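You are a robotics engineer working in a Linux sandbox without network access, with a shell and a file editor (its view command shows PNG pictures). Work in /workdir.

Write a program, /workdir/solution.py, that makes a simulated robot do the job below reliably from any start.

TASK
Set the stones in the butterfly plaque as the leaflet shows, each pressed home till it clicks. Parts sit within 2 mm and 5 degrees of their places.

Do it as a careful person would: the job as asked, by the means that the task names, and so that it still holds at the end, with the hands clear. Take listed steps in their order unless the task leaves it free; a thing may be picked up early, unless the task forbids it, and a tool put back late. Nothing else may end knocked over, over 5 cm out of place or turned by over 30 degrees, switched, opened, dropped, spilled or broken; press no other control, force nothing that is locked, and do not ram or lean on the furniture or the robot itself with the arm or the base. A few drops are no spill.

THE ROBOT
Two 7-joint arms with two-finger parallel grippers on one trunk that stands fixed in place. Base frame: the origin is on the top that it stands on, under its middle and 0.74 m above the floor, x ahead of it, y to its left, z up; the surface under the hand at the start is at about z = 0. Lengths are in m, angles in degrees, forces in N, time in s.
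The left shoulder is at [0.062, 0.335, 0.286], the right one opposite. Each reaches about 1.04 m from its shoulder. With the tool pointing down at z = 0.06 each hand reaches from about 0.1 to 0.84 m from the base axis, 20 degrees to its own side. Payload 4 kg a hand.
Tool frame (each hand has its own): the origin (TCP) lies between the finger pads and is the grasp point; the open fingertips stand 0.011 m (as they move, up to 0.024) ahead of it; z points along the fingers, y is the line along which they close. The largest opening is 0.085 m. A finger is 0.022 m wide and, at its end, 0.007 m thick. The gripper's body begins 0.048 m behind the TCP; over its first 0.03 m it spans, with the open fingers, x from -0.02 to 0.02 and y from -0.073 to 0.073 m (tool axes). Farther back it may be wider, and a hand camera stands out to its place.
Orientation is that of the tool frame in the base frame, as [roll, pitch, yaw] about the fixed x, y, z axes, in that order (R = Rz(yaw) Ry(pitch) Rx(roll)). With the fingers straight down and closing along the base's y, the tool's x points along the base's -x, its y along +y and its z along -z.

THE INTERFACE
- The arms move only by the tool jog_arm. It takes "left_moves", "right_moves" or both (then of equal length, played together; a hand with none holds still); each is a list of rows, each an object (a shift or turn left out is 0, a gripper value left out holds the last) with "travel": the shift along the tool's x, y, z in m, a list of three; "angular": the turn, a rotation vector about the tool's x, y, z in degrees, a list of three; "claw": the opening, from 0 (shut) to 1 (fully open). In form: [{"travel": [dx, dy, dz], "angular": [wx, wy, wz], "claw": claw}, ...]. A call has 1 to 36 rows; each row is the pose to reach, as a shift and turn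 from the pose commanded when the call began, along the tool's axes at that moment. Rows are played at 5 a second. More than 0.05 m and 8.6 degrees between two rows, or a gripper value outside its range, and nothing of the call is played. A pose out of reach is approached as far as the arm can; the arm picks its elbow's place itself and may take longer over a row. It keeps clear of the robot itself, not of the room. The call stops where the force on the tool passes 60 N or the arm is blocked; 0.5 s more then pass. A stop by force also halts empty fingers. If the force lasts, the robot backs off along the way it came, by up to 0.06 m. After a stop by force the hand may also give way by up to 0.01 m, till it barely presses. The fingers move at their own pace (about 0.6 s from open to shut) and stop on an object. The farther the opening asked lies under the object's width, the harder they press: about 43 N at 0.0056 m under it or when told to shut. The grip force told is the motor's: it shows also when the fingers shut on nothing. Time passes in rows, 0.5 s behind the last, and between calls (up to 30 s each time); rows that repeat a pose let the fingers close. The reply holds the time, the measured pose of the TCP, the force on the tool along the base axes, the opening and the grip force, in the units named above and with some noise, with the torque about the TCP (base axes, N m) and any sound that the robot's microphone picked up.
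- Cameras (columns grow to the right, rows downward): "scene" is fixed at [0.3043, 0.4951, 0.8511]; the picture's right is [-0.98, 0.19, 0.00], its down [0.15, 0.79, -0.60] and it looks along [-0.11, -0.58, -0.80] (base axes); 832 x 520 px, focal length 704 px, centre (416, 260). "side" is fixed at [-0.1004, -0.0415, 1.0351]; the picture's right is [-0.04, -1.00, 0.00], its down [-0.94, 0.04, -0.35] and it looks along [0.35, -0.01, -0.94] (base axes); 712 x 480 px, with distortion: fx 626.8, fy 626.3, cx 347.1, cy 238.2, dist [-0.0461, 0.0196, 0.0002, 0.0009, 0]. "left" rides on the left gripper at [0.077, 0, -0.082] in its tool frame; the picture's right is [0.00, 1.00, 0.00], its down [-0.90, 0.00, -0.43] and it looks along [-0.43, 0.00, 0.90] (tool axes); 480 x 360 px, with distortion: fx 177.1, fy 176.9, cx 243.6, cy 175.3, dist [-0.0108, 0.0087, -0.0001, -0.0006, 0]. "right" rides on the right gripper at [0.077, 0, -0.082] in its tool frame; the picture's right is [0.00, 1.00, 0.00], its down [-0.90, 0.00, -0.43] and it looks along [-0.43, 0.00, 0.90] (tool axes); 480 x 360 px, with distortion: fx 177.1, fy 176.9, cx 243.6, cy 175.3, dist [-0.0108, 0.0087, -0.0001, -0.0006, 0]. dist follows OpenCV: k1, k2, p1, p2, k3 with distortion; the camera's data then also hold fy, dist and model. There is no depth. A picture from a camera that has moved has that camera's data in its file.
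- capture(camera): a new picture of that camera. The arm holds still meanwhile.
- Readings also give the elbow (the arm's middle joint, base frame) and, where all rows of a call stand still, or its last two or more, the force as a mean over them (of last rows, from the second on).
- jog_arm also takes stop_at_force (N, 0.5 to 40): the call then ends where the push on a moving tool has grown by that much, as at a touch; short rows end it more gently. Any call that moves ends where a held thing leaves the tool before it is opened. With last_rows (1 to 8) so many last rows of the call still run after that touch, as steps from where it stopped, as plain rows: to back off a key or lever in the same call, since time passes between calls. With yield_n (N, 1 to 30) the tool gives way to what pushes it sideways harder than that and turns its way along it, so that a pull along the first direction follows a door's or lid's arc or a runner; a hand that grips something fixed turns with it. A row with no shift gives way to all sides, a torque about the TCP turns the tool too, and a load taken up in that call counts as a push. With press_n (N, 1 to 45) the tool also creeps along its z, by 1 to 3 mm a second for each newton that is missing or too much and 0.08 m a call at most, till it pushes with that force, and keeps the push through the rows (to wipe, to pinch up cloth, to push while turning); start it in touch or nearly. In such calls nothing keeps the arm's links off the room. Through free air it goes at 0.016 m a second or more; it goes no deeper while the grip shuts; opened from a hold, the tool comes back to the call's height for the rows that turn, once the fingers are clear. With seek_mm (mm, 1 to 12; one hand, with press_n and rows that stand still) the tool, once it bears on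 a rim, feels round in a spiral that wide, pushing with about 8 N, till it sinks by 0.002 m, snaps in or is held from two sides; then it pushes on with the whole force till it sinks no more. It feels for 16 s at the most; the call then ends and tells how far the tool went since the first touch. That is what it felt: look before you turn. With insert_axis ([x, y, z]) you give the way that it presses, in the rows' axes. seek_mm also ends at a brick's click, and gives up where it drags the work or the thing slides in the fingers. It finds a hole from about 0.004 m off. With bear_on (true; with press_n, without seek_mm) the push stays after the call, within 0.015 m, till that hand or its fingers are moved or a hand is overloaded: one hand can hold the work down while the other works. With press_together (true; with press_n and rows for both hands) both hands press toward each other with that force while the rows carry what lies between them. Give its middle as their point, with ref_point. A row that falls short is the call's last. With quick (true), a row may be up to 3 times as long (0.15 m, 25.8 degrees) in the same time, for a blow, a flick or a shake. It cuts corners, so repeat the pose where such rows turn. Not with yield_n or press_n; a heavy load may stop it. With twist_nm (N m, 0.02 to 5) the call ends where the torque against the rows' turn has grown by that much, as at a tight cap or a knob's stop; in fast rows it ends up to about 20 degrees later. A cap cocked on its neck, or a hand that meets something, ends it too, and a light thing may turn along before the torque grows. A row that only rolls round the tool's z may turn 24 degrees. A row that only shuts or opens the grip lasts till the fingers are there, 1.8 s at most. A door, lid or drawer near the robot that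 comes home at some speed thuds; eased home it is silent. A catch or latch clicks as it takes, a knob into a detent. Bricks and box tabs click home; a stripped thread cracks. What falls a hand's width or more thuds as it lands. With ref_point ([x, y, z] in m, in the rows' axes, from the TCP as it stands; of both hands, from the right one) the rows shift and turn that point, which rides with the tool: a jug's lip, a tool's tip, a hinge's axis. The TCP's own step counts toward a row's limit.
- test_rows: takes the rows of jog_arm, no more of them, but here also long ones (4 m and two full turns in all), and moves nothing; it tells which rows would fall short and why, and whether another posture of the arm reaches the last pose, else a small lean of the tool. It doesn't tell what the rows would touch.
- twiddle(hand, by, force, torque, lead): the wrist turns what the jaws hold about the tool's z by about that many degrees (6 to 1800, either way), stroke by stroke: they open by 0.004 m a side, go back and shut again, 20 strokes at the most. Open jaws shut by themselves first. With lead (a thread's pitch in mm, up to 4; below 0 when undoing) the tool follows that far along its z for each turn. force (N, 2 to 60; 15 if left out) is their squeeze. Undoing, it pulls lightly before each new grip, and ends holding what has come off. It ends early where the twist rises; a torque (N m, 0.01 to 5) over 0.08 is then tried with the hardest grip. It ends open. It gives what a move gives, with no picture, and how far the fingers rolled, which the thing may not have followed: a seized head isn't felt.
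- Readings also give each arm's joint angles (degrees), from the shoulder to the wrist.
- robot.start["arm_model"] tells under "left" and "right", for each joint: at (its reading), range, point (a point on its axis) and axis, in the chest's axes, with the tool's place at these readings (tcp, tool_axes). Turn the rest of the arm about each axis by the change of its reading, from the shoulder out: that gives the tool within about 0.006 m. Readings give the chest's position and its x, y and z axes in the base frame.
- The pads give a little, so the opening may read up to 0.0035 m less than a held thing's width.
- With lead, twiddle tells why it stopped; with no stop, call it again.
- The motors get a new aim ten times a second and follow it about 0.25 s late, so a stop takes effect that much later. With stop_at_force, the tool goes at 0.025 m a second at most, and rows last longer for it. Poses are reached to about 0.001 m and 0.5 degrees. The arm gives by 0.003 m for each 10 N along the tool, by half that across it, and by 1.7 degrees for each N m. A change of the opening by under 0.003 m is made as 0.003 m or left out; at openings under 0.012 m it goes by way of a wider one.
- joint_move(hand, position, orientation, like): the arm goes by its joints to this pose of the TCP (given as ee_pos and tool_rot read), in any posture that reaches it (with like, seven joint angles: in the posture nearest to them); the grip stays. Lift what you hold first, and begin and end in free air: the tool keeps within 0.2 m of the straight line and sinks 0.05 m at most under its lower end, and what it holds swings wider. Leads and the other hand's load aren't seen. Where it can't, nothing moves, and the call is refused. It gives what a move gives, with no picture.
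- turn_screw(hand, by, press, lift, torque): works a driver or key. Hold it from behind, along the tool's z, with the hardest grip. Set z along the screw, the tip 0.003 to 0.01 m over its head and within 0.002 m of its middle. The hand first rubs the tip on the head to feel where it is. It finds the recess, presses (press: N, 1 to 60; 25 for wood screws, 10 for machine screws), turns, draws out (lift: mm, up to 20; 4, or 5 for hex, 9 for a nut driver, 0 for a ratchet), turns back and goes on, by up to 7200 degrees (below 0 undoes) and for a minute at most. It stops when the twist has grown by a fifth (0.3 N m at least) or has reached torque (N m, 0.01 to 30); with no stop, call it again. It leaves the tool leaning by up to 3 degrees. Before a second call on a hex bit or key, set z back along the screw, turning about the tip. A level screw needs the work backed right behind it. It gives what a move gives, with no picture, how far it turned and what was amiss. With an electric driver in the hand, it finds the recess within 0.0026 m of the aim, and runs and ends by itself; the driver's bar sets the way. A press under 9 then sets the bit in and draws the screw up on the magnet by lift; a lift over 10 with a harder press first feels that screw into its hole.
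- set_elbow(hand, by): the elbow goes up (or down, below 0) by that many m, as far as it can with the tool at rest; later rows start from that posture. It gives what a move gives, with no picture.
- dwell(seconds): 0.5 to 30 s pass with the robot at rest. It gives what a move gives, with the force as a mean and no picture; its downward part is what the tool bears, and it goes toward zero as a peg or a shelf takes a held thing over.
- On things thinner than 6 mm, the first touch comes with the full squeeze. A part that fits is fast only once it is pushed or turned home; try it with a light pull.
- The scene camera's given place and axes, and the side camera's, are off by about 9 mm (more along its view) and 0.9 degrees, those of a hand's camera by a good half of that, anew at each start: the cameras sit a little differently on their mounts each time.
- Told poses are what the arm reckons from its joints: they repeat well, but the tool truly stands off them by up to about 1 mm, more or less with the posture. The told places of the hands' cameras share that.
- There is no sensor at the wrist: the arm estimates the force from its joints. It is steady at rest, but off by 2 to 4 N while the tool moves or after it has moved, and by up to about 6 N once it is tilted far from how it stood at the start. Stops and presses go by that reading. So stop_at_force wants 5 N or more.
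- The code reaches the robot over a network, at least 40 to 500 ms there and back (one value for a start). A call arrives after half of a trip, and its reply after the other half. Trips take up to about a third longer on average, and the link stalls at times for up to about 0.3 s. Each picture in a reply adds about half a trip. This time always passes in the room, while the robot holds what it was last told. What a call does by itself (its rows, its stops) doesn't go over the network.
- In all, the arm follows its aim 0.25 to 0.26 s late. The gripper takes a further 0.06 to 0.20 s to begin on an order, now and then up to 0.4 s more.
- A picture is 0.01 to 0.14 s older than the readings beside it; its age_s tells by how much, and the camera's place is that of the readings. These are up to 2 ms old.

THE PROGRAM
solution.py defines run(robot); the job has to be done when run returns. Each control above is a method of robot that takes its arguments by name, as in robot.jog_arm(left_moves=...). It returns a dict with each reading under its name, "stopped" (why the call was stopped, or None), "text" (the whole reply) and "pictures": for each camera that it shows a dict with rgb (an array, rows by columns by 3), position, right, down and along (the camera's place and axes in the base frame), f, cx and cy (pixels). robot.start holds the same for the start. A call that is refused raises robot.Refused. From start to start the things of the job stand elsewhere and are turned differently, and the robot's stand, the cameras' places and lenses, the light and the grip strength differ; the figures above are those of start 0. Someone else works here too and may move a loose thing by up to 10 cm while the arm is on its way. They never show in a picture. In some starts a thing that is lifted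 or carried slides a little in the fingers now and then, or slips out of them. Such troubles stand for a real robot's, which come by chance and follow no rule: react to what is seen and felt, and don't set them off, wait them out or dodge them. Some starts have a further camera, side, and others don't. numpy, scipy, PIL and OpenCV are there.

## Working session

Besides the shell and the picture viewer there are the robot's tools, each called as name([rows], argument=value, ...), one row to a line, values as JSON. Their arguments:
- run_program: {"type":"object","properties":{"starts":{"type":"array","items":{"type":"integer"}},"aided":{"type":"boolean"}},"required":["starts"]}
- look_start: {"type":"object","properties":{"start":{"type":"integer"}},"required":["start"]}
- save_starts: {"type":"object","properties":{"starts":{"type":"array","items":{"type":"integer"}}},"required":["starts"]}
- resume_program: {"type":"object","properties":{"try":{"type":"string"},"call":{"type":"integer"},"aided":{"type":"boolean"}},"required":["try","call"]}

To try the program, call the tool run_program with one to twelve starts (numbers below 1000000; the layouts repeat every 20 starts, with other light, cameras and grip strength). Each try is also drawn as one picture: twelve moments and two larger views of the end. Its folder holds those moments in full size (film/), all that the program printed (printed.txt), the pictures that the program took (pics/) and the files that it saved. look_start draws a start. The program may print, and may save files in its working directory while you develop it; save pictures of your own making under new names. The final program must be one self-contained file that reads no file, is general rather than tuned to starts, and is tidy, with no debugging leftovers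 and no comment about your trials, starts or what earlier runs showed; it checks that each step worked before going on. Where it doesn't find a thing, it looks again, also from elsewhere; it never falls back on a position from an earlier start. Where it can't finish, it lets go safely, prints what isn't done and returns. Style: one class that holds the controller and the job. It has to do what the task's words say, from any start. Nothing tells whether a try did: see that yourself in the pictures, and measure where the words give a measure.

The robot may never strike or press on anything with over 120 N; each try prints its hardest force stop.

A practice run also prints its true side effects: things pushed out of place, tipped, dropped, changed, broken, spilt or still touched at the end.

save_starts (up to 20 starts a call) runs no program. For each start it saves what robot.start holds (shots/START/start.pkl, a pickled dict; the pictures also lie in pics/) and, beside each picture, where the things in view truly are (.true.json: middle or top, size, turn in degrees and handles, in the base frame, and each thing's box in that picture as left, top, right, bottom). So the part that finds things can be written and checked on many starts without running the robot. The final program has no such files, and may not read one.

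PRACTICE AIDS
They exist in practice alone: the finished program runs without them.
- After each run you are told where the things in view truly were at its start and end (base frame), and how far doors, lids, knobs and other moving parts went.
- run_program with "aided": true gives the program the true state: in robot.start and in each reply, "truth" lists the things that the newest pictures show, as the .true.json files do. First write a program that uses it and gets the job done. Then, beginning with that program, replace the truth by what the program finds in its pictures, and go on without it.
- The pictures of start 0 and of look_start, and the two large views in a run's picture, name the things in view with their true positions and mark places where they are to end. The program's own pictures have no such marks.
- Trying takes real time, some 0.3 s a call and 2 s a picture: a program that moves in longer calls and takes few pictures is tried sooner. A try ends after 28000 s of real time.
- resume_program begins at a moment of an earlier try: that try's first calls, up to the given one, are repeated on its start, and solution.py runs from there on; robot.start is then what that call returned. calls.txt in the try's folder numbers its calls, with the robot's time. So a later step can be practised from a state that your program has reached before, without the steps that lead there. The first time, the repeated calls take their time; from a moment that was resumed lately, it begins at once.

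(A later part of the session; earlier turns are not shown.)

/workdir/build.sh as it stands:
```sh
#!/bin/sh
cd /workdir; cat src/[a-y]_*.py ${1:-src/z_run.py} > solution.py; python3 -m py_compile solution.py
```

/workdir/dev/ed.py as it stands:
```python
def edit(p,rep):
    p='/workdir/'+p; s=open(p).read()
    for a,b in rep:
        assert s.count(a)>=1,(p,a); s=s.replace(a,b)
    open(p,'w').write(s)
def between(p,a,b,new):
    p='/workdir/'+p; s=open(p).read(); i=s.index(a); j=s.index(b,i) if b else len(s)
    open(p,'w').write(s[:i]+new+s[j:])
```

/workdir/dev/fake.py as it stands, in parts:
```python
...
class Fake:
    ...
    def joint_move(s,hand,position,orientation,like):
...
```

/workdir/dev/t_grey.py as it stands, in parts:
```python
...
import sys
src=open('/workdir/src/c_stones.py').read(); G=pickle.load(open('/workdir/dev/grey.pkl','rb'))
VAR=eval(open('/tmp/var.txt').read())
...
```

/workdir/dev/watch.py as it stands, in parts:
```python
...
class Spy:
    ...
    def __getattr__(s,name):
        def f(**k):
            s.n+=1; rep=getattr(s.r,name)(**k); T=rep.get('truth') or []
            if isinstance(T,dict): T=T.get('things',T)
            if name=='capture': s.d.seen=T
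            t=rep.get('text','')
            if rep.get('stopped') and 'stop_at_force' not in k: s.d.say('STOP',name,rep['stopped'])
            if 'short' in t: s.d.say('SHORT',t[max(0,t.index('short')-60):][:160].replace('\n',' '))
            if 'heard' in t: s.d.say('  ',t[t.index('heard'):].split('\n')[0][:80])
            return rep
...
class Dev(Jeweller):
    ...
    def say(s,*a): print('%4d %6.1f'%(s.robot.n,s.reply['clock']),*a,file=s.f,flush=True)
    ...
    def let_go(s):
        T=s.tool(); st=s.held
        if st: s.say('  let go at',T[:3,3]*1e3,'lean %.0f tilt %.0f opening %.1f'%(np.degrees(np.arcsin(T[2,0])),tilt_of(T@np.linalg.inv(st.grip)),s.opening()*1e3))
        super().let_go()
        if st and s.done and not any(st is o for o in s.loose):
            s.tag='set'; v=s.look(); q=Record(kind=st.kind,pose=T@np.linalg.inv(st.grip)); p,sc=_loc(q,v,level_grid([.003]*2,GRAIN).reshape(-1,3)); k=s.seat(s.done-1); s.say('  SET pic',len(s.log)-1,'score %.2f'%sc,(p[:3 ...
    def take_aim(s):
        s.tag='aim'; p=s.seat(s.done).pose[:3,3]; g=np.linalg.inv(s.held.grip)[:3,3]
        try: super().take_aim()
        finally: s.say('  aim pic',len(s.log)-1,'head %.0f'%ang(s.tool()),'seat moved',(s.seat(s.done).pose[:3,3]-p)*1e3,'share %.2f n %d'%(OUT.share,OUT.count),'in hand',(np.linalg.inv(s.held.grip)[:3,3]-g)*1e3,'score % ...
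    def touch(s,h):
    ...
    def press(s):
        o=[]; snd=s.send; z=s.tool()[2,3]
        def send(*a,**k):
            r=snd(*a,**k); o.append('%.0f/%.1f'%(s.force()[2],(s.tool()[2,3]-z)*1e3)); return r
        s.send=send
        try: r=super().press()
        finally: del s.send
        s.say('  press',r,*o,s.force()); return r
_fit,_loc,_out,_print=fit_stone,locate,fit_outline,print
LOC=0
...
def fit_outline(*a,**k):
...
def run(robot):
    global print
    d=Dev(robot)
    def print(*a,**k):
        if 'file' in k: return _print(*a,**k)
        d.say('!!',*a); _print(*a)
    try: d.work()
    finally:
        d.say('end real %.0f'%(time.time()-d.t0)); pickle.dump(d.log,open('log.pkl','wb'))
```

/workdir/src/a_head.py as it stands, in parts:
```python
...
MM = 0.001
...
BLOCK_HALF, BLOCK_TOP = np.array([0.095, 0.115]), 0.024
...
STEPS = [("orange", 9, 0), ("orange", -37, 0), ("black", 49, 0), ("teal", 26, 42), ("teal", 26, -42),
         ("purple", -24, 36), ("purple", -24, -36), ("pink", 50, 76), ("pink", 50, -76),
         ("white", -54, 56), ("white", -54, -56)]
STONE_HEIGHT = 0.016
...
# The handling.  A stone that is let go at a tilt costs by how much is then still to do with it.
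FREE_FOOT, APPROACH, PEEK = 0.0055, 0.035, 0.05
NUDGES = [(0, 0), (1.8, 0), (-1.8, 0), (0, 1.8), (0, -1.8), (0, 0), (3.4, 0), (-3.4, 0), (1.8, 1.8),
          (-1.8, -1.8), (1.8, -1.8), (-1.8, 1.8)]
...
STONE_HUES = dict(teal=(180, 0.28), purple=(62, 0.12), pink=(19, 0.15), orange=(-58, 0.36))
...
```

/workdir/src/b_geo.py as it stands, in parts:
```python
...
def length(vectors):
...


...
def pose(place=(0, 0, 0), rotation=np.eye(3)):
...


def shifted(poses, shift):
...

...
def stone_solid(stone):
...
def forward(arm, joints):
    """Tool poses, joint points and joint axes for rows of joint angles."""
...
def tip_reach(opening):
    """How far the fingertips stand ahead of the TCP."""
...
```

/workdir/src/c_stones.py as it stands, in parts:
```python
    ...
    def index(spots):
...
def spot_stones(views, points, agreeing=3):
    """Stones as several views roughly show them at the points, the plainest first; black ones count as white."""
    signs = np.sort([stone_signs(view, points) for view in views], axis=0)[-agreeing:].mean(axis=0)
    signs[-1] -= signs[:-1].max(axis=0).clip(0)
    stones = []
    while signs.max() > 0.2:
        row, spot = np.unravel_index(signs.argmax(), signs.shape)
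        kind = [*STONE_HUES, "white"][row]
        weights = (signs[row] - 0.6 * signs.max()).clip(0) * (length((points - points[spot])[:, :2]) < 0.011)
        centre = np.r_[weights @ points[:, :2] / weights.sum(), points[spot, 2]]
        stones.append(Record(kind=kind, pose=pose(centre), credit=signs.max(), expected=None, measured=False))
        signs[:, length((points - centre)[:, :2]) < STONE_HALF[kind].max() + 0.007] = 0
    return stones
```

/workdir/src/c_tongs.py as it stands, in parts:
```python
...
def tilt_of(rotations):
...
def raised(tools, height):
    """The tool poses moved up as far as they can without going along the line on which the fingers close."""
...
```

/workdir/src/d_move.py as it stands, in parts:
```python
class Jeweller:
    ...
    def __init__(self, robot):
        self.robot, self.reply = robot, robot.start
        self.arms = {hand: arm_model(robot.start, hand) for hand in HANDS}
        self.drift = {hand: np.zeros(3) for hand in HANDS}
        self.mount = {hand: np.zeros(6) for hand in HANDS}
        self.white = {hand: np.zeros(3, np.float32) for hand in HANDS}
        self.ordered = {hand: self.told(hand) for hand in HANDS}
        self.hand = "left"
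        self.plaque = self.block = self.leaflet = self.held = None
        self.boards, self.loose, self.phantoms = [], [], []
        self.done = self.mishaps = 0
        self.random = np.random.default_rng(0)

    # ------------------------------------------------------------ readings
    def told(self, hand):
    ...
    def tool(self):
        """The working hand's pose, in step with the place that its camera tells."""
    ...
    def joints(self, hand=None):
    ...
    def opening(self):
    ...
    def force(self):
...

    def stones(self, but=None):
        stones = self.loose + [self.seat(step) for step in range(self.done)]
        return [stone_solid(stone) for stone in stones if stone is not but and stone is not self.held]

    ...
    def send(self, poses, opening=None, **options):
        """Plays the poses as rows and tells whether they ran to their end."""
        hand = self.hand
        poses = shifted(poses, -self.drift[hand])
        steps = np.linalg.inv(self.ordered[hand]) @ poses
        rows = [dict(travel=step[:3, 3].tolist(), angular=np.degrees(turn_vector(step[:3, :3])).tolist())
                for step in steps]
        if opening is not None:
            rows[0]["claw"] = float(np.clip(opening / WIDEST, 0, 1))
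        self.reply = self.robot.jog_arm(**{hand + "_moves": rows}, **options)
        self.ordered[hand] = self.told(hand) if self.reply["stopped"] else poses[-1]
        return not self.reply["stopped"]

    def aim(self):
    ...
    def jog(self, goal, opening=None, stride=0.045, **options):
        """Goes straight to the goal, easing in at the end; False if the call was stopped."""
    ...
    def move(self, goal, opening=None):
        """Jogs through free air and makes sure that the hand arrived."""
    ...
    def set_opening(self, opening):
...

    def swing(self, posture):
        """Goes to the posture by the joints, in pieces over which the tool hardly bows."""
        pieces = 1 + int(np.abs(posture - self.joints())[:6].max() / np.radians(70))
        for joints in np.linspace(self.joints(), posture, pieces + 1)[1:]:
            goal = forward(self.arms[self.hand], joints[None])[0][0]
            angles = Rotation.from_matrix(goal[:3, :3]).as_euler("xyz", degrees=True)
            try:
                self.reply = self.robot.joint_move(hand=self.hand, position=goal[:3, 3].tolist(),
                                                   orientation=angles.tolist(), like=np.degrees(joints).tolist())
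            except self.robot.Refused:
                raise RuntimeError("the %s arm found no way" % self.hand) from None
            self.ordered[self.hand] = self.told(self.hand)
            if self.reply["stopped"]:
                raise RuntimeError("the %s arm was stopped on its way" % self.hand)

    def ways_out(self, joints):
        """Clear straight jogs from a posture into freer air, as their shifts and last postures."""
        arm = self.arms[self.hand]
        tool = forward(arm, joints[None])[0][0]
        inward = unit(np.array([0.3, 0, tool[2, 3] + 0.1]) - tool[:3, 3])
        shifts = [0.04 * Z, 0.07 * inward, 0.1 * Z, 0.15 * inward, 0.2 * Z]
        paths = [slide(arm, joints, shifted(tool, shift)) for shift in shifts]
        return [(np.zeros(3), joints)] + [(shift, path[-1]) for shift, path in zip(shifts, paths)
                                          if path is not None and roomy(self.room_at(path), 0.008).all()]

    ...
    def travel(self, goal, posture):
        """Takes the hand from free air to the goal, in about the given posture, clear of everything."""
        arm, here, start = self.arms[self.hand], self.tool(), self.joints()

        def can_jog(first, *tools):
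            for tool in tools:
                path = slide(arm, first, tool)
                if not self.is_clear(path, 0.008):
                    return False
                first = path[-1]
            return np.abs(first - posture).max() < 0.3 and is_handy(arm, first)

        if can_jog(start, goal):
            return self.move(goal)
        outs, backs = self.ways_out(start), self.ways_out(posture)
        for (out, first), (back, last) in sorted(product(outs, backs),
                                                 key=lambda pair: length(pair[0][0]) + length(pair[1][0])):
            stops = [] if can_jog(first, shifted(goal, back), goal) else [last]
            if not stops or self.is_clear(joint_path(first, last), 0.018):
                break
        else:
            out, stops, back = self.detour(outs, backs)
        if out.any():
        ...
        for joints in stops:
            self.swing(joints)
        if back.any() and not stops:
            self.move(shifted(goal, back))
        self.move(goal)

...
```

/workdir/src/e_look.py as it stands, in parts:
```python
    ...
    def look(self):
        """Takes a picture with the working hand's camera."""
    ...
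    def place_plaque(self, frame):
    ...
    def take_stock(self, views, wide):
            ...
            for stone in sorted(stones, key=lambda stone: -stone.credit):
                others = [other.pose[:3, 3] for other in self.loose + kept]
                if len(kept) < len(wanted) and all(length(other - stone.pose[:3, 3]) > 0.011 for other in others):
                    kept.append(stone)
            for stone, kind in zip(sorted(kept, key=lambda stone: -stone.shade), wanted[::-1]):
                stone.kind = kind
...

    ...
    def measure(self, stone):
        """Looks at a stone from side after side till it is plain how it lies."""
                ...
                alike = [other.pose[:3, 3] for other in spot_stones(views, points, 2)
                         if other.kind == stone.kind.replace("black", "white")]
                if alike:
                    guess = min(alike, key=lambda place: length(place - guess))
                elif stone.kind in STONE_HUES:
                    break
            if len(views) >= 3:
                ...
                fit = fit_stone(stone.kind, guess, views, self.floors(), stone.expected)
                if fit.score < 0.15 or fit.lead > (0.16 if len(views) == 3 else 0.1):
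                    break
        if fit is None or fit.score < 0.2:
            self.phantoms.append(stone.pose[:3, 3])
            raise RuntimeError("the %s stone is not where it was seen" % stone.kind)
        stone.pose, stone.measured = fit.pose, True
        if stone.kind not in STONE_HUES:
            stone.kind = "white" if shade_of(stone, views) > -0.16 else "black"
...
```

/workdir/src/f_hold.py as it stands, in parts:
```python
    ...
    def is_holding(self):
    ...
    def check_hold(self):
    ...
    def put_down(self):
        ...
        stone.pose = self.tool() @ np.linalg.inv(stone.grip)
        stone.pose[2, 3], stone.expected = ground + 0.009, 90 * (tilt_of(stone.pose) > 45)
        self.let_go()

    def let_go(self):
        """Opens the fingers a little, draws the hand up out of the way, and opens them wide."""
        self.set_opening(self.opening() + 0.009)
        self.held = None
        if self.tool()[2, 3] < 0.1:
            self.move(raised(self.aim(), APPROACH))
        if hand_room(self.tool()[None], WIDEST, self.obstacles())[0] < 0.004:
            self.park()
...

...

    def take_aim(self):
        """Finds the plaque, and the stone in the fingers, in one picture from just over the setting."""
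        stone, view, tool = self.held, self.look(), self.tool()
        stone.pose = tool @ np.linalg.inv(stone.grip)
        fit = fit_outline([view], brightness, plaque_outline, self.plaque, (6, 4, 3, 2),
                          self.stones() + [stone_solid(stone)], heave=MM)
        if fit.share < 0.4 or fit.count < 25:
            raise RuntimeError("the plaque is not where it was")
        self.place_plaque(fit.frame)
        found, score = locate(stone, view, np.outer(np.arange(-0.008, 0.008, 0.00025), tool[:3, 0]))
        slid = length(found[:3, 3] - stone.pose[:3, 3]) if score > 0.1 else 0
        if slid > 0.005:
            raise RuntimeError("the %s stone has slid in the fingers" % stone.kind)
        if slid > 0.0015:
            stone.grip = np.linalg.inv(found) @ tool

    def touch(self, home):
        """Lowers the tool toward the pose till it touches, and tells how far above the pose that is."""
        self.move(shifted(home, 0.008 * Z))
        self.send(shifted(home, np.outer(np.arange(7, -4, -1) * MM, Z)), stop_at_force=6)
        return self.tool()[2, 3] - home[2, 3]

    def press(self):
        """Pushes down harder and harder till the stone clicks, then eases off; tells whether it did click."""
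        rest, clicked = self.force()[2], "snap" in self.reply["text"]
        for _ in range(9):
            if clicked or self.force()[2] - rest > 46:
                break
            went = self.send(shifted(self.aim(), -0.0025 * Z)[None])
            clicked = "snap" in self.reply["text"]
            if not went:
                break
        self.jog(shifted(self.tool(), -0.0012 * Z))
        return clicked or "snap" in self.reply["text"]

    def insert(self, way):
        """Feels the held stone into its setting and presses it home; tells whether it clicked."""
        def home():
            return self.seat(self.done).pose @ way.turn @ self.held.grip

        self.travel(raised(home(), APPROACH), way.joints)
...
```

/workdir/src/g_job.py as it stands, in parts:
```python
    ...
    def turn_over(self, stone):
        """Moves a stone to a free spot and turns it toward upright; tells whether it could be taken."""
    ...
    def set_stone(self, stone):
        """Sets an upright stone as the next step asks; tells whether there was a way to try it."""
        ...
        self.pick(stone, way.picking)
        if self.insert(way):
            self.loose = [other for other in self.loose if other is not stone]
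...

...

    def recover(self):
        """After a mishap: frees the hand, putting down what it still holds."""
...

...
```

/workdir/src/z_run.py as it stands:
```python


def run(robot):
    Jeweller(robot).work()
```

```bash
cd /workdir && cat > /tmp/ed1.py <<'EOF'
exec(open('/workdir/dev/ed.py').read())
edit('src/d_move.py',[
("""        self.done = self.mishaps = 0
""","""        self.done = self.mishaps = 0
        self.clicked = False
"""),
("""        self.ordered[hand] = self.told(hand) if self.reply["stopped"] else poses[-1]
        return not self.reply["stopped"]
""","""        text = self.reply["text"]
        self.ordered[hand] = self.told(hand) if self.reply["stopped"] or "short by" in text else poses[-1]
        sounds = text.partition("heard:")[2].partition("\\n")[0]
        if "snap" in sounds or "pop" in sounds:
            self.clicked = sounds.rfind("snap") > sounds.rfind("pop")
        return not self.reply["stopped"]
"""),
("""            self.swing(joints)
""","""            self.swing(self.joints(), joints)
"""),
("""    def stones(self, but=None):
""","""    def is_set(self, place):
        \"\"\"Whether the place is that of a stone that is already set.\"\"\"
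        return any(length((self.seat(step).pose[:3, 3] - place)[:2]) < 0.007 for step in range(self.done))

    def stones(self, but=None):
"""),
])
between('src/d_move.py','    def swing(','    def ways_out','''    def swing(self, first, last):
        """Goes from posture to posture by the joints, in pieces over which the tool hardly bows."""
        span = np.degrees(np.abs(last - first)[:6].max())
        if span < 70 and self.take_posture(last):
            return
        if span < 15:
            raise RuntimeError("the %s arm found no way" % self.hand)
        self.swing(first, (first + last) / 2)
        self.swing((first + last) / 2, last)

    def take_posture(self, joints):
        """Moves by the joints; False if the robot refuses to."""
        goal = forward(self.arms[self.hand], joints[None])[0][0]
        angles = Rotation.from_matrix(goal[:3, :3]).as_euler("xyz", degrees=True)
        try:
            self.reply = self.robot.joint_move(hand=self.hand, position=goal[:3, 3].tolist(),
                                               orientation=angles.tolist(), like=np.degrees(joints).tolist())
        except self.robot.Refused:
            return False
        self.ordered[self.hand] = self.told(self.hand)
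        if self.reply["stopped"]:
            raise RuntimeError("the %s arm was stopped on its way" % self.hand)
        return True

''')
edit('src/e_look.py',[
("""                others = [other.pose[:3, 3] for other in self.loose + kept]
                if len(kept) < len(wanted) and all(length(other - stone.pose[:3, 3]) > 0.011 for other in others):
                    kept.append(stone)
""","""                place = stone.pose[:3, 3]
                known = self.is_set(place) or any(length(other.pose[:3, 3] - place) < 0.011
                                                  for other in self.loose + kept)
                if len(kept) < len(wanted) and not known:
                    kept.append(stone)
"""),
("""                         if other.kind == stone.kind.replace("black", "white")]
""","""                         if other.kind == stone.kind.replace("black", "white") and not self.is_set(other.pose[:3, 3])]
"""),
("""                elif stone.kind in STONE_HUES:
""","""                elif stone.kind in STONE_HUES and guess[2] < BLOCK_TOP:
"""),
("""                if fit.score < 0.15 or fit.lead""","""                if fit.score < 0.12 or fit.lead"""),
("""        if fit is None or fit.score < 0.2:
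""","""        if fit is None or fit.score < (0.15 if stone.kind == "black" else 0.2) or self.is_set(fit.pose[:3, 3]):
"""),
("""        stone.pose, stone.measured = fit.pose, True
""","""        stone.pose, stone.measured, stone.doubtful = fit.pose, True, fit.lead < 0.05 and stone.expected is None
"""),
])
edit('src/f_hold.py',[
("""        self.set_opening(self.opening() + 0.009)
        self.held = None
        if self.tool()[2, 3] < 0.1:
            self.move(raised(self.aim(), APPROACH))
""","""        self.loosen()
        if self.tool()[2, 3] < 0.1:
            self.move(raised(self.aim(), APPROACH))
"""),
("""    def let_go(self):
""","""    def loosen(self):
        before = self.opening()
        for _ in range(3):
            self.set_opening(before + 0.009)
            if self.opening() > min(before + 0.002, 0.03):
                break
        self.held = None

    def let_go(self):
"""),
])
between('src/f_hold.py','    def take_aim(',None,'''    def take_aim(self):
        """Finds the plaque anew, in a picture from just over the setting."""
        view = self.look()
        self.held.pose = self.tool() @ np.linalg.inv(self.held.grip)
        fit = fit_outline([view], brightness, plaque_outline, self.plaque, (6, 4, 3, 2),
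                          self.stones() + [stone_solid(self.held)], heave=MM)
        if fit.share < 0.4 or fit.count < 25:
            raise RuntimeError("the plaque is not where it was")
        self.place_plaque(fit.frame)

    def touch(self, home):
        """Lowers the tool toward the pose till it touches, and tells how far above the pose that is."""
        self.move(shifted(home, 0.008 * Z))
        self.send(shifted(home, np.outer(np.arange(7, -4, -1) * MM, Z)), stop_at_force=6)
        return self.tool()[2, 3] - home[2, 3]

    def press(self):
        """Pushes down harder and harder till the stone clicks, then eases off; tells how far the tool sank."""
        rest, height = self.force()[2], self.tool()[2, 3]
        for _ in range(14):
            if self.clicked or self.force()[2] - rest > 47 or not self.send(shifted(self.aim(), -0.0025 * Z)[None]):
                break
        self.jog(shifted(self.tool(), -0.0012 * Z))
        return height - self.tool()[2, 3]

    def insert(self, way):
        """Feels the held stone into its setting and presses it; tells whether it went in."""
        self.clicked = False
        self.travel(raised(self.seat(self.done).pose @ way.turn @ self.held.grip, APPROACH), way.joints)
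        self.move(raised(self.aim(), 0.013 - APPROACH))
        self.check_hold()
        self.take_aim()
        home, heights, pushes = self.seat(self.done).pose @ way.turn @ self.held.grip, [], 0
        for x, y in NUDGES:
            self.check_hold()
            heights.append(self.touch(home @ pose([x * MM, y * MM, 0])))
            if self.clicked or self.is_holding() and heights[-1] < max(ENTERED, max(heights) - 0.002):
                pushes += 1
                if self.press() > 0.0014 or self.clicked:
                    return True
            self.move(shifted(self.tool(), 0.007 * Z))
            if pushes == 3:
                break
        self.move(raised(home, APPROACH))
        return False

    def press_on_top(self):
        """Presses a stone home with the shut fingertips, after it has slid up between the pads."""
        seat = self.seat(self.done)
        self.held.pose = seat.pose
        self.loosen()
        self.move(raised(self.aim(), 0.025))
        self.set_opening(0)
        if self.touch(pose(seat.pose[:3, 3] + (STONE_HEIGHT / 2 + tip_reach(0)) * Z, self.aim()[:3, :3])) < ENTERED:
            self.press()
        if not self.clicked:
            raise RuntimeError("the %s stone lies on its setting and does not click" % seat.kind)
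''')
edit('src/a_head.py',[("FREE_FOOT, APPROACH, PEEK = 0.0055, 0.035, 0.05","FREE_FOOT, ENTERED, APPROACH, PEEK = 0.0055, 0.003, 0.035, 0.05")])
between('src/g_job.py','        if self.insert(way):','    def recover','''        if not self.insert(way):
            self.mishaps += 1
            self.put_down()
            stone.expected = 180
            return True
        if not self.clicked:
            self.press_on_top()
        self.loose = [other for other in self.loose if other is not stone]
        self.done, self.mishaps = self.done + 1, 0
        self.let_go()
        if not self.clicked:
            self.done -= 1
            raise RuntimeError("the %s stone has come out again" % stone.kind)
        return True

    def advance(self):
        """Does one thing toward the next step: sets its stone, turns it over, or clears the way to it."""
        kind = STEPS[self.done][0]
        stones = [stone for stone in self.loose if stone.kind == kind]
        if kind not in STONE_HUES and not stones:
            stones = [stone for stone in self.loose if stone.kind not in STONE_HUES and not stone.measured]
        if not stones:
            raise RuntimeError("no %s stone is in sight" % kind)
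        stones.sort(key=lambda stone: stone.pose[2, 3] < BLOCK_TOP)
        stone = stones[self.mishaps // 2 % len(stones)]
        self.measure(stone)
        ready = tilt_of(stone.pose) < 10 and not stone.doubtful
        if stone.kind != kind or ready and self.set_stone(stone) or self.turn_over(stone):
            return
        for other in self.loose:
            if other is not stone and length(other.pose[:3, 3] - stone.pose[:3, 3]) < 0.05:
                self.measure(other)
                if self.turn_over(other):
                    return
        raise RuntimeError("the fingers can't get at the %s stone" % kind)

''')
EOF
python3 /tmp/ed1.py && cat dev/t_plan.py | head -60
```

```text
"""planner check on the fake robot with the stone poses fitted from the dataset"""
import sys,pickle,time; sys.path.insert(0,'/workdir'); sys.path.insert(0,'/workdir/dev')
import numpy as np, solution as S
from solution import *
from fake import Fake
np.set_printoptions(suppress=True,linewidth=170,precision=1)
import os; os.chdir('/workdir')
FP=pickle.load(open('/workdir/dev/fitposes.pkl','rb'))
class D(Jeweller):
    def measure(s,st): st.measured=True
    def take_aim(s): pass
    def touch(s,h): s.move(shifted(h,.0014*Z)); return .0014
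    def press(s): return True
    def look(s): return None
    def set_opening(s,w):
        if w==0: w=s.w
        super().set_opening(w)
    def pick(s,st,way):
        s.w=way.width-.0003; T=st.pose@way.grip; c=np.linalg.inv(way.grip)[:3,3]
        print('  %s tilt %.0f %s lean %.0f slope %.0f alpha %.0f w %.1f gap %.0f u %.1f v %.1f cost %.2f'%(st.kind,tilt_of(st.pose),way.hand[0],np.degrees(np.arcsin(T[2,0])),np.degrees(np.arcsin(T[2,1])),np.degrees(np.arctan2(way.grip[2,0],-way.grip[2,2])),way.width*1e3,(way.opening-way.width)*1e3,-c[0]*1e3,(tip_reach(way.width)-c[2])*1e3,way.cost),'[%.1fs]'%(time.time()-s.t0),end=''); super().pick(st,way)
    def let_go(s):
        st=s.held; T=s.tool()
        if any(st is o for o in s.loose):
            t=tilt_of(st.pose); P=T@np.linalg.inv(st.grip); lv=st.pose[2,3]-.009
            print(' -> lean %.0f tilt %.0f drop %.1f at'%(np.degrees(np.arcsin(T[2,0])),t,1e3*(P[2,3]-depth_of(st.kind,P[:3,:3])-lv)),(st.pose[:3,3]-s.block[:3,3])*1e3)
            z=st.pose[:3,2]; tgt=Z if t<45 else unit(z*[1,1,0]) if t<120 else -Z; ax=np.cross(z,tgt); R=turn(unit(ax)*np.arccos(np.clip(z@tgt,-1,1)))@st.pose[:3,:3]
            if st.kind not in SYMMETRY: z=R[:,2]; R=attitude(np.degrees([np.arctan2(z[1],z[0]),np.arccos(z[2].clip(-1,1)),0]))
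            st.pose=pose([*st.pose[:2,3],lv+depth_of(st.kind,R)],R)
        else: print(' -> set, heading %.0f'%np.degrees(np.arctan2(T[1,0],T[0,0])))
        super().let_go()
    def advance(s): s.t0=time.time(); super().advance()
S.locate=lambda st,v,sh:(st.pose,1)
for n in map(int,sys.argv[1:]):
    f=Fake(n); d=D(f); print('==',n); d.make_room()
    for t in f.T:
        c=np.array(t['centre']); nm=t['name']
        if nm=='setting block': d.place_plaque(pose([c[0]+.001,c[1],0],about(Z,t['yaw']+90)))
        if nm=='stone board': d.boards.append(pose([c[0],c[1],0],about(Z,t['yaw']+90)))
        if nm.endswith('leaflet'): d.leaflet=pose([c[0],c[1],0],about(Z,t['yaw']+90))@pose([-.097,0,0])
    d.loose=[Record(kind=k,pose=p,measured=False,expected=None,id=i) for i,(k,p) in enumerate(FP[n])]
    for s_ in d.loose: s_.__class__
    tr=0
    while d.done<11 and tr<5:
        k=d.done; tr+=1
        try: d.advance()
        except RuntimeError as e: print('ERR',e); break
        tr*=k==d.done
    print('done',d.done,round(f.t))
```

```bash
cd /workdir && cat > /tmp/ed2.py <<'EOF'
exec(open('/workdir/dev/ed.py').read())
edit('src/e_look.py',[("fit.lead < 0.05 and stone.expected is None","fit.lead < 0.05 and not stone.doubtful")])
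edit('src/c_stones.py',[("stones.append(Record(kind=kind, pose=pose(centre), credit=signs.max(), expected=None, measured=False))",
"""stones.append(Record(kind=kind, pose=pose(centre), credit=signs.max(),
                             expected=None, measured=False, doubtful=False))""")])
edit('src/f_hold.py',[("stone.pose[2, 3], stone.expected = ground + 0.009, 90 * (tilt_of(stone.pose) > 45)",
"""stone.pose[2, 3] = ground + 0.009
        stone.expected = None if stone.doubtful else 90 * (tilt_of(stone.pose) > 45)""")])
edit('dev/watch.py',[(""",'in hand',(np.linalg.inv(s.held.grip)[:3,3]-g)*1e3,'score %.2f'%LOC""",""),
("s.say('  press',r,*o,s.force())","s.say('  press',s.clicked,'sank %.1f'%(r*1e3),*o[-4:],s.force())"),
("    def touch(s,h):","    def press_on_top(s):\n        s.say('  ON TOP'); super().press_on_top()\n    def touch(s,h):"),
("    d=Dev(robot)","    d=(globals().get('Stress') or Dev)(robot)"),
("        if st and s.done and not any","        if 0 and st and s.done and not any"),
("if 'short' in t: s.d.say('SHORT',t[max(0,t.index('short')-60):][:160]","if 'short' in t: s.d.say('SHORT',t[max(0,t.index('short')-60):][:100]"),
])
edit('dev/t_plan.py',[("def press(s): return True","def press(s): s.clicked=True; return .001"),("expected=None,id=i","expected=None,doubtful=False,id=i")])
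EOF
python3 /tmp/ed2.py; cat > dev/stress.py <<'EOF'

class Stress(Dev):
    """drops stones over the plaque and forces the press on top"""
    dropped=set()
    def __init__(s,robot):
        super().__init__(robot); s.rs=np.random.default_rng(int(abs(robot.start['right_ee_pos'][0])*1e5)); s.todo=set(s.rs.choice(11,5,replace=False)); s.top=set(s.rs.choice(11,4,replace=False)); s.say('STRESS',s.todo,s.top)
    def take_aim(s):
        if s.done in s.todo:
            s.todo.discard(s.done); d=np.r_[s.rs.normal(size=2)*s.rs.choice([.001,.005,.015]),s.rs.uniform(0.008,.035)]
            s.move(shifted(s.aim(),d[2]*Z)); s.move(shifted(s.aim(),d*[1,1,0])); s.say('FORCED DROP',d*1e3); s.set_opening(s.opening()+.006); s.set_opening(0); raise RuntimeError('dropped')
        super().take_aim()
    def press(s):
        if s.done in s.top and s.held:
            s.top.discard(s.done); return .002
        return super().press()
EOF
./build.sh "dev/watch.py dev/stress.py"
```

```text
(no output)
```

run_program(starts=[50,52,53,54], aided=true)

```text
start 50: the program ran to its end; ended at 2167 s after 1099 calls; force stops 0; side effects: none; picture: runs/014_start50/film.png
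truly, at the start (base frame, m): black round stone middle [0.242, 0.194, 0.008], turned -179.0 degrees; orange oval stone middle [0.267, 0.095, 0.018], turned -87.0 degrees; orange oval stone middle [0.377, -0.359, 0.008], turned 69.0 degrees; teal round stone middle [0.338, 0.097, 0.018], turned 144.0 degrees; pink round stone middle [0.378, 0.099, 0.018], turned 87.0 degrees; purple square stone middle [0.359, 0.181, 0.018], turned -169.0 degrees; white round stone middle [0.242, 0.133, 0.018], turned 105.0 degrees; teal round stone middle [0.329, -0.226, 0.018], turned -128.0 degrees; pink round stone middle [0.211, -0.23, 0.008], turned -78.0 degrees; purple square stone middle [0.246, -0.262, 0.018], turned -143.0 degrees; white round stone middle [0.45, -0.244, 0.008], turned 87.0 degrees; butterfly plaque leaflet middle [0.595, -0.04, 0.133], turned -96.0 degrees; stone board middle [0.325, -0.271, 0.005], turned -87.0 degrees; stone board middle [0.314, 0.124, 0.005], turned -87.0 degrees; butterfly plaque middle [0.331, -0.07, 0.027], turned -90.0 degrees; setting block middle [0.33, -0.07, 0.015], turned -90.0 degrees
truly, at the end (base frame, m): black round stone middle [0.38, -0.071, 0.034], turned -86.0 degrees; orange oval stone middle [0.34, -0.071, 0.034], turned -92.0 degrees; orange oval stone middle [0.294, -0.071, 0.034], turned -90.0 degrees; teal round stone middle [0.357, -0.113, 0.034], turned 140.0 degrees; pink round stone middle [0.381, -0.147, 0.034], turned 98.0 degrees; purple square stone middle [0.307, -0.035, 0.034], turned 180.0 degrees; white round stone middle [0.277, -0.127, 0.034], turned 167.0 degrees; teal round stone middle [0.357, -0.029, 0.034], turned -126.0 degrees; pink round stone middle [0.381, 0.005, 0.034], turned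 -65.0 degrees; purple square stone middle [0.307, -0.107, 0.034], turned -90.0 degrees; white round stone middle [0.277, -0.015, 0.034], turned 115.0 degrees
Step 2: dropped
Step 5: dropped
Step 9: dropped
Step 10: dropped
Step 11: dropped
All the stones are set.

start 52: the program ran to its end; ended at 1844 s after 1032 calls; force stops 0; side effects: none; picture: runs/014_start52/film.png
truly, at the start (base frame, m): black round stone middle [0.305, 0.206, 0.018], turned 167.0 degrees; orange oval stone middle [0.207, 0.192, 0.018], turned -44.0 degrees; orange oval stone middle [0.187, -0.255, 0.009], turned -82.0 degrees; teal round stone middle [0.193, 0.261, 0.018], turned 115.0 degrees; pink round stone middle [0.341, 0.191, 0.018], turned -112.0 degrees; purple square stone middle [0.325, 0.306, 0.008], turned -95.0 degrees; white round stone middle [0.394, 0.245, 0.008], turned 66.0 degrees; teal round stone middle [0.248, -0.163, 0.018], turned -175.0 degrees; pink round stone middle [0.35, -0.152, 0.018], turned -4.0 degrees; purple square stone middle [0.321, -0.234, 0.018], turned -139.0 degrees; white round stone middle [0.152, -0.173, 0.008], turned -90.0 degrees; butterfly plaque leaflet middle [0.562, -0.006, 0.133], turned -89.0 degrees; butterfly plaque middle [0.281, 0.03, 0.027], turned -90.0 degrees; stone board middle [0.27, 0.235, 0.005], turned -90.0 degrees; stone board middle [0.28, -0.195, 0.005], turned -89.0 degrees; setting block middle [0.28, 0.03, 0.015], turned -90.0 degrees
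truly, at the end (base frame, m): black round stone middle [0.331, 0.03, 0.034], turned 167.0 degrees; orange oval stone middle [0.245, 0.03, 0.034], turned -91.0 degrees; orange oval stone middle [0.291, 0.03, 0.034], turned 90.0 degrees; teal round stone middle [0.308, 0.072, 0.034], turned 24.0 degrees; pink round stone middle [0.332, 0.106, 0.034], turned -53.0 degrees; purple square stone middle [0.258, -0.006, 0.034], turned 0.0 degrees; white round stone middle [0.228, 0.086, 0.034], turned 124.0 degrees; teal round stone middle [0.308, -0.012, 0.034], turned -52.0 degrees; pink round stone middle [0.332, -0.046, 0.034], turned 20.0 degrees; purple square stone middle [0.258, 0.066, 0.034], turned -90.0 degrees; white round stone middle [0.228, -0.026, 0.034], turned -76.0 degrees
Step 1: dropped
Step 3: dropped
Step 5: dropped
Step 7: dropped
Step 10: dropped
All the stones are set.

start 53: the program ran to its end; ended at 2745 s after 1352 calls; force stops 0; side effects: none; picture: runs/014_start53/film.png
truly, at the start (base frame, m): black round stone middle [0.291, 0.241, 0.008], turned 170.0 degrees; orange oval stone middle [0.249, 0.128, 0.018], turned 162.0 degrees; orange oval stone middle [0.265, -0.269, 0.018], turned 126.0 degrees; teal round stone middle [0.408, 0.137, 0.013], turned 87.0 degrees; pink round stone middle [0.322, 0.129, 0.018], turned 113.0 degrees; purple square stone middle [0.371, 0.126, 0.018], turned -90.0 degrees; white round stone middle [0.334, 0.066, 0.008], turned -2.0 degrees; teal round stone middle [0.364, -0.293, 0.018], turned -65.0 degrees; pink round stone middle [0.293, -0.346, 0.008], turned -17.0 degrees; purple square stone middle [0.372, -0.202, 0.009], turned 149.0 degrees; white round stone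 middle [0.411, -0.224, 0.008], turned -39.0 degrees; butterfly plaque leaflet middle [0.595, -0.122, 0.133], turned -91.0 degrees; stone board middle [0.32, -0.275, 0.005], turned -90.0 degrees; stone board middle [0.32, 0.135, 0.005], turned -90.0 degrees; butterfly plaque middle [0.331, -0.07, 0.027], turned -90.0 degrees; setting block middle [0.33, -0.07, 0.015], turned -90.0 degrees
truly, at the end (base frame, m): black round stone middle [0.38, -0.07, 0.034], turned 83.0 degrees; orange oval stone middle [0.34, -0.07, 0.034], turned 92.0 degrees; orange oval stone middle [0.294, -0.07, 0.034], turned -90.0 degrees; teal round stone middle [0.357, -0.112, 0.034], turned 18.0 degrees; pink round stone middle [0.382, -0.146, 0.034], turned 116.0 degrees; purple square stone middle [0.307, -0.106, 0.034], turned 91.0 degrees; white round stone middle [0.278, -0.126, 0.034], turned -24.0 degrees; teal round stone middle [0.357, -0.028, 0.034], turned -66.0 degrees; pink round stone middle [0.381, 0.006, 0.034], turned -8.0 degrees; purple square stone middle [0.307, -0.034, 0.034], turned -90.0 degrees; white round stone middle [0.277, -0.014, 0.034], turned -96.0 degrees
Step 2: dropped
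Step 2: the left arm was stopped on its way
Step 4: dropped
Step 5: dropped
Step 5: the teal stone lies on its setting and does not click
Step 7: dropped
Step 10: dropped
All the stones are set.

start 54: the program ran to its end; ended at 2168 s after 1108 calls; force stops 0; side effects: none; picture: runs/014_start54/film.png
truly, at the start (base frame, m): black round stone middle [0.402, 0.158, 0.008], turned 113.0 degrees; orange oval stone middle [0.246, 0.143, 0.018], turned 100.0 degrees; orange oval stone middle [0.3, -0.27, 0.018], turned -126.0 degrees; teal round stone middle [0.308, 0.205, 0.018], turned -83.0 degrees; pink round stone middle [0.36, 0.181, 0.018], turned -13.0 degrees; purple square stone middle [0.396, 0.209, 0.013], turned 45.0 degrees; white round stone middle [0.401, 0.124, 0.008], turned -110.0 degrees; teal round stone middle [0.384, -0.249, 0.018], turned 126.0 degrees; pink round stone middle [0.355, -0.147, 0.008], turned 2.0 degrees; purple square stone middle [0.259, -0.231, 0.018], turned -76.0 degrees; white round stone middle [0.245, -0.329, 0.008], turned -9.0 degrees; butterfly plaque leaflet middle [0.574, 0.01, 0.133], turned -98.0 degrees; butterfly plaque middle [0.331, -0.02, 0.027], turned -90.0 degrees; stone board middle [0.311, 0.179, 0.005], turned -83.0 degrees; setting block middle [0.33, -0.02, 0.015], turned -90.0 degrees; stone board middle [0.32, -0.225, 0.005], turned -90.0 degrees
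truly, at the end (base frame, m): black round stone middle [0.379, -0.019, 0.034], turned 146.0 degrees; orange oval stone middle [0.339, -0.02, 0.034], turned -90.0 degrees; orange oval stone middle [0.293, -0.02, 0.034], turned -88.0 degrees; teal round stone middle [0.356, 0.023, 0.034], turned -137.0 degrees; pink round stone middle [0.38, 0.057, 0.034], turned -28.0 degrees; purple square stone middle [0.307, -0.056, 0.034], turned 91.0 degrees; white round stone middle [0.277, -0.076, 0.034], turned 121.0 degrees; teal round stone middle [0.357, -0.061, 0.034], turned -59.0 degrees; pink round stone middle [0.381, -0.095, 0.034], turned -26.0 degrees; purple square stone middle [0.306, 0.016, 0.034], turned -89.0 degrees; white round stone middle [0.276, 0.036, 0.034], turned -152.0 degrees
Step 1: dropped
Step 3: dropped
Step 4: dropped
Step 7: dropped
Step 8: the pink stone is not where it was seen
Step 11: dropped
All the stones are set.
```

```bash
cd /workdir && for s in 50 52 53 54; do echo == $s; awk '/FORCED|ON TOP|STOP|SHORT/{p=1} p&&/measure|FORCED|ON TOP|STOP|SHORT|press|touch|!!|pick/{print} /press True/{p=0}' runs/014_start$s/log.txt | grep -v "dropped\|pick " | cut -c12-135 | sed 's/pics [0-9-]* //; s/  */ /g' | grep -v "^ *touch [0-2]\." | head -48; done | cut -c1-112
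```

```text
== 50
 FORCED DROP [-0.5 -1. 13.8]
 measure orange right [271.9 -76.7 34.6] tilt 66 score 0.45 lead 0.10 TRUE ora err [ 2.9 0.3 -0.4] tilt 72
 measure orange right [195.8 153.2 8.2] tilt 0 score 0.62 lead 0.23 tw 3.1 TRUE ora err [1.8 1.2 0.2] tilt 0 dy
 press True sank 1.5 27/-0.2 32/-0.3 36/-1.6 7/-1.5 [-0.1 -1.1 6.8]
 ON TOP
 press True sank 1.4 15/-0.3 22/-0.6 24/-1.7 5/-1.4 [-1.1 -1.3 4.9]
 FORCED DROP [ 0.9 -0.8 12.2]
 measure teal right [ 358. -111.7 34.4] tilt 0 score 0.62 lead 0.04 TRUE tea err [ 2. 0.3 -0.6] tilt 0
 measure teal right [314.4 131.8 17.7] tilt 0 score 0.57 lead 0.29 TRUE tea err [ 2.4 0.8 -0.3] tilt 0
 ON TOP
 press True sank 0.9 12/-0.2 17/-0.5 20/-1.0 4/-0.9 [-0.2 -1.8 4.1]
 ON TOP
 press True sank 1.5 22/-0.5 25/-0.6 29/-1.8 7/-1.5 [0.4 0.2 7. ]
 FORCED DROP [ 1.3 2.6 12.1]
 measure pink left [ 379.9 -146.4 36.6] tilt 32 score 0.55 lead 0.13 TRUE pin err [-0.1 -0.4 0.6] tilt 33
 measure pink left [ 328.9 -291.1 18.7] tilt 0 score 0.71 lead 0.20 TRUE pin err [-1.1 0.9 0.7] tilt 0
 ON TOP
 touch -0.0 [-0. 0.5] [1.1 0.1 6. ]
 press True sank 1.0 14/-0.2 17/-0.3 21/-1.2 5/-1.0 [ 0.4 -0.4 5.1]
 FORCED DROP [ 0.8 1.5 32.4]
 measure white left [276.1 -14.1 32.5] tilt 180 score 0.63 lead 0.14 TRUE whi err [-0.9 0.9 -2.5] tilt 0
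 measure white left [ 344.2 -269.9 18.2] tilt 90 score 0.53 lead 0.18 TRUE whi err [-0.8 1.1 0.2] tilt 90
 measure white left [ 290.8 -267.4 18.5] tilt 0 score 0.54 lead 0.20 TRUE whi err [-1.2 0.6 0.5] tilt 0
 press True sank 1.5 17/-0.3 23/-0.4 27/-1.5 7/-1.5 [-0.8 1. 6.9]
 FORCED DROP [ 0.2 0.9 17.6]
 measure white left [ 275.6 -125.8 32.9] tilt 180 score 0.62 lead 0.12 TRUE whi err [-0.4 0.2 -2.1] tilt 0
 measure white left [ 344.7 -291.1 18.4] tilt 90 score 0.65 lead 0.28 TRUE whi err [-1.3 0.9 0.4] tilt 90
 measure white left [ 306.7 -265.8 18.2] tilt 0 score 0.53 lead 0.22 TRUE whi err [-0.3 0.2 0.2] tilt 0
 press True sank 1.1 13/-0.2 19/-0.3 20/-1.1 2/-1.1 [-0.5 -0.7 2.5]
== 52
 FORCED DROP [ 0. -0.8 21.5]
 measure orange left [290.1 31.2 32.3] tilt 180 score 0.60 lead 0.11 TRUE ora err [ 0.1 1.2 -2.7] tilt 0 dyaw 
 measure orange left [264.7 255.6 18.9] tilt 90 score 0.57 lead 0.13 TRUE ora err [ 0.7 0.6 -0.1] tilt 90
 measure orange left [264.1 250.7 18. ] tilt 0 score 0.62 lead 0.28 tw 2.8 TRUE ora err [0.1 0.7 0. ] tilt 0 dya
 ON TOP
 press True sank 1.1 14/-0.3 20/-0.5 23/-1.3 2/-1.1 [-0.6 -0.9 1.8]
 FORCED DROP [-1.1 -0.4 34.7]
 measure black right [412. 72.9 7.6] tilt 0 score 0.35 lead 0.14 TRUE bla err [ 0. -0.1 -0.4] tilt 0
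 press True sank 1.4 11/-0.3 15/-0.4 18/-1.4 4/-1.4 [-0.5 0.1 4.5]
 ON TOP
 press True sank 1.1 30/-0.5 34/-0.5 37/-1.3 3/-1.1 [1.1 0.5 2.6]
 FORCED DROP [ 1.8 0.3 19.4]
 measure teal left [282.4 3.3 33.1] tilt 180 score 0.65 lead 0.02 TRUE tea err [ 0.4 0.3 -0.9] tilt 180
 measure teal left [ 259.1 -206.2 23. ] tilt 90 score 0.68 lead 0.25 TRUE tea err [0.1 0.8 0. ] tilt 90
 measure teal left [ 241.8 -207.2 18.4] tilt 0 score 0.68 lead 0.41 TRUE tea err [-0.2 0.8 0.4] tilt 0
 ON TOP
 press True sank 1.2 26/-0.4 31/-0.7 36/-1.4 4/-1.2 [-3. -1.7 4.5]
 FORCED DROP [-0.3 -0.1 29.1]
 measure purple right [265.3 -60.9 32.3] tilt 0 score 1.08 lead 0.70 TRUE pur err [ 0.3 -0.9 0.3] tilt 0 dyaw
 press True sank 1.0 16/-0.2 23/-0.3 27/-1.0 2/-1.0 [-0.1 0.1 2.5]
 ON TOP
 press True sank 1.5 16/-0.4 22/-0.7 26/-1.8 6/-1.5 [-0.9 -1.6 5.6]
 FORCED DROP [ 20.8 -14.4 8.4]
 measure white left [393.8 246.1 8. ] tilt 90 score 0.74 lead 0.26 TRUE whi err [-0.2 1.1 0. ] tilt 90
 measure white left [323.6 215.5 18. ] tilt 0 score 0.60 lead 0.36 TRUE whi err [0.6 0.5 0. ] tilt 0
 press True sank 1.0 4/-0.1 13/-0.3 17/-1.1 2/-1.0 [-2.6 0.1 2.4]
== 53
 FORCED DROP [-0.7 1. 13.3]
 measure orange left [263.6 -35.1 34.5] tilt 90 score 0.49 lead 0.21 TRUE ora err [ 0.6 -0.1 0.5] tilt 90
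 STOP joint_move stopped (left hand): the held thing left the tool; the commanded pose is now the measured one
 !! Step 2: the left arm was stopped on its way
 measure orange left [ 177.1 -288.7 8.5] tilt 0 score 0.65 lead 0.19 tw -3.3 TRUE ora err [0.1 0.3 0.5] tilt 0
 measure orange left [ 272.1 -288.2 18. ] tilt 0 score 0.65 lead 0.29 tw -2.9 TRUE ora err [1.1 0.8 0. ] tilt 0
 press True sank 1.2 13/-0.2 19/-0.3 22/-1.2 2/-1.2 [0. 0.1 1.6]
 FORCED DROP [ 0.3 -1. 22.2]
 measure teal left [357.9 -27.8 32.2] tilt 180 score 0.50 lead 0.01 TRUE tea err [ 0.9 0.2 -2.8] tilt 0
 measure teal left [ 352.7 -266.4 23. ] tilt 90 score 0.52 lead 0.17 TRUE tea err [1.7 0.6 0. ] tilt 90
 measure teal left [ 329.6 -268.4 17.3] tilt 0 score 0.54 lead 0.29 TRUE tea err [-0.4 0.6 -0.7] tilt 0
 ON TOP
 press True sank 1.1 19/-0.3 22/-0.3 27/-1.2 1/-1.1 [1.3 0.4 1.1]
 FORCED DROP [ 4. 0.9 23.4]
 measure teal left [ 334.1 -107.6 38.6] tilt 26 score 0.47 lead 0.07 TRUE tea err [-0.9 0.4 2.6] tilt 159
 measure teal left [ 310.7 -250.8 19.6] tilt 0 score 0.63 lead 0.17 TRUE tea err [0.7 1.2 1.6] tilt 180
 touch 4.1 [-0.5 -0.1] [-0.6 -0.3 0.5]
 touch 3.9 [-1.1 -0.1] [ 0. -0.7 -0.6]
 touch 3.9 [ 1.6 -0.1] [ 1.2 0.1 -1.2]
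 touch 3.9 [-0.1 -1.1] [ 0.2 0. -0.4]
 touch 4.3 [-0.1 1.2] [ 0.9 0.5 -1.3]
 touch 3.9 [-0.2 -0.2] [ 0.4 -0.2 -1. ]
 touch 5.1 [-1.4 0.3] [ 0.7 -0.2 -1. ]
 touch 6.3 [1.2 0. ] [0.4 0.2 0. ]
 touch 4.1 [-0.2 -0.5] [ 1.1 -1.2 -0.4]
 press False sank 5.1 45/-2.9 44/-5.2 47/-5.2 3/-5.1 [-1. -1.7 2.9]
 ON TOP
 touch -0.9 [-0.5 0.7] [-0.3 0. 3.1]
 press False sank 0.0 43/-0.3 48/-0.3 52/-0.3 3/0.0 [-0.2 -0.2 3.2]
 !! Step 5: the teal stone lies on its setting and does not click
 measure teal left [ 356.5 -111.2 32.5] tilt 180 score 0.59 lead 0.01 TRUE tea err [ 0.5 1.8 -1.5] tilt 180
 measure teal left [ 369.2 -290.1 22.5] tilt 90 score 0.51 lead 0.10 TRUE tea err [ 1.2 -0.1 -0.5] tilt 90
 measure teal right [ 351.1 -287.2 18.2] tilt 0 score 0.61 lead 0.26 TRUE tea err [-0.9 -1.2 0.2] tilt 0
 press True sank 1.4 13/-0.2 18/-0.3 22/-1.4 7/-1.4 [-1. 0. 6.8]
 FORCED DROP [-1.4 -5.4 33.7]
 measure purple right [352.8 -90.1 35.2] tilt 90 score 0.80 lead 0.25 TRUE pur err [-0.2 -1.1 0.2] tilt 90
 measure purple right [207.6 167.5 7.8] tilt 0 score 0.76 lead 0.57 TRUE pur err [-0.4 -0.5 -0.2] tilt 0 dyaw
 touch 3.3 [-0.2 0. ] [-1.2 1.3 2.7]
 touch 6.5 [ 0.2 -0.1] [-2.5 0.5 1.7]
 touch 6.3 [-0.1 -0.2] [-1.4 0.2 2.8]
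 touch 4.2 [-0.4 -0.8] [-2.1 4.2 1.6]
 ON TOP
 press True sank 1.0 7/-0.2 14/-0.4 17/-1.1 4/-1.0 [-2. 0.5 4.5]
 ON TOP
 press True sank 1.1 20/-0.4 26/-0.4 30/-1.4 6/-1.1 [-2.1 0.1 6. ]
 FORCED DROP [-0.6 -0.7 28.4]
 measure white right [276.7 -15.4 32.5] tilt 180 score 0.59 lead 0.10 TRUE whi err [-0.3 -1.4 -2.5] tilt 0
 measure white right [ 410.1 -225.6 8.7] tilt 0 score 0.68 lead 0.14 TRUE whi err [-0.9 -1.6 0.7] tilt 0
== 54
 FORCED DROP [-1.8 0.8 16.6]
 measure orange right [338.6 -19.2 31.9] tilt 180 score 0.43 lead 0.01 TRUE ora err [-1.4 0.8 -3.1] tilt 0 dyaw
 measure orange right [ 310.5 -204.2 18.3] tilt 90 score 0.54 lead 0.16 TRUE ora err [-1.5 -0.2 -0.7] tilt 90
 measure orange right [ 331.3 -216.5 18.5] tilt 0 score 0.76 lead 0.27 tw -3.8 TRUE ora err [-1.7 0.5 0.5] ti
 ON TOP
 press True sank 1.2 12/-0.3 16/-0.4 22/-1.3 4/-1.2 [-1.2 -1.2 4. ]
 FORCED DROP [ 3.7 -3.4 23.7]
 measure black left [422.8 -42.1 32.6] tilt 90 score 0.41 lead 0.09 TRUE bla err [ 1.8 -0.1 0.6] tilt 90
 measure black left [ 313.8 -219.4 18. ] tilt 0 score 0.44 lead 0.20 TRUE bla err [ 1.8 -0.4 0. ] tilt 0
 ON TOP
 press True sank 1.1 13/-0.3 17/-0.4 19/-1.3 6/-1.1 [-0.3 -0.1 5.6]
 FORCED DROP [-21. -8.6 24.8]
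 measure teal left [318.5 -7.6 37.6] tilt 0 score 0.59 lead 0.05 TRUE tea err [ 1.5 -0.6 2.6] tilt 175
 measure teal left [308.1 204.7 17.9] tilt 0 score 0.63 lead 0.41 TRUE tea err [ 1.1 -0.3 -0.1] tilt 0
 press True sank 1.5 22/-0.4 27/-0.5 31/-1.5 4/-1.5 [-1.1 0.4 3.9]
 FORCED DROP [-0.6 0. 15.3]
 measure purple left [308.3 -55.9 34.9] tilt 0 score 0.94 lead 0.15 TRUE pur err [ 1.3 0.1 -0.2] tilt 0 dyaw 
 press True sank 1.3 20/-0.3 25/-0.3 30/-1.3 3/-1.3 [-2.1 -0.8 3.1]
 ON TOP
 press True sank 1.1 15/-0.3 21/-0.5 24/-1.4 5/-1.1 [-0.1 0.4 4.6]
 FORCED DROP [-0.6 1. 14. ]
 measure white left [279.1 -76.4 36.6] tilt 34 score 0.56 lead 0.13 TRUE whi err [ 1.1 -0.4 0.6] tilt 35
 measure white left [ 192.4 -180.7 8.5] tilt 0 score 0.65 lead 0.23 TRUE whi err [ 1.4 -0.7 0.5] tilt 0
 ON TOP
 press True sank 0.9 12/-0.2 16/-0.3 21/-1.1 5/-0.9 [-1.2 2.5 4.7]
```

```bash
cd /workdir && ./build.sh dev/watch.py
```

```text
(no output)
```

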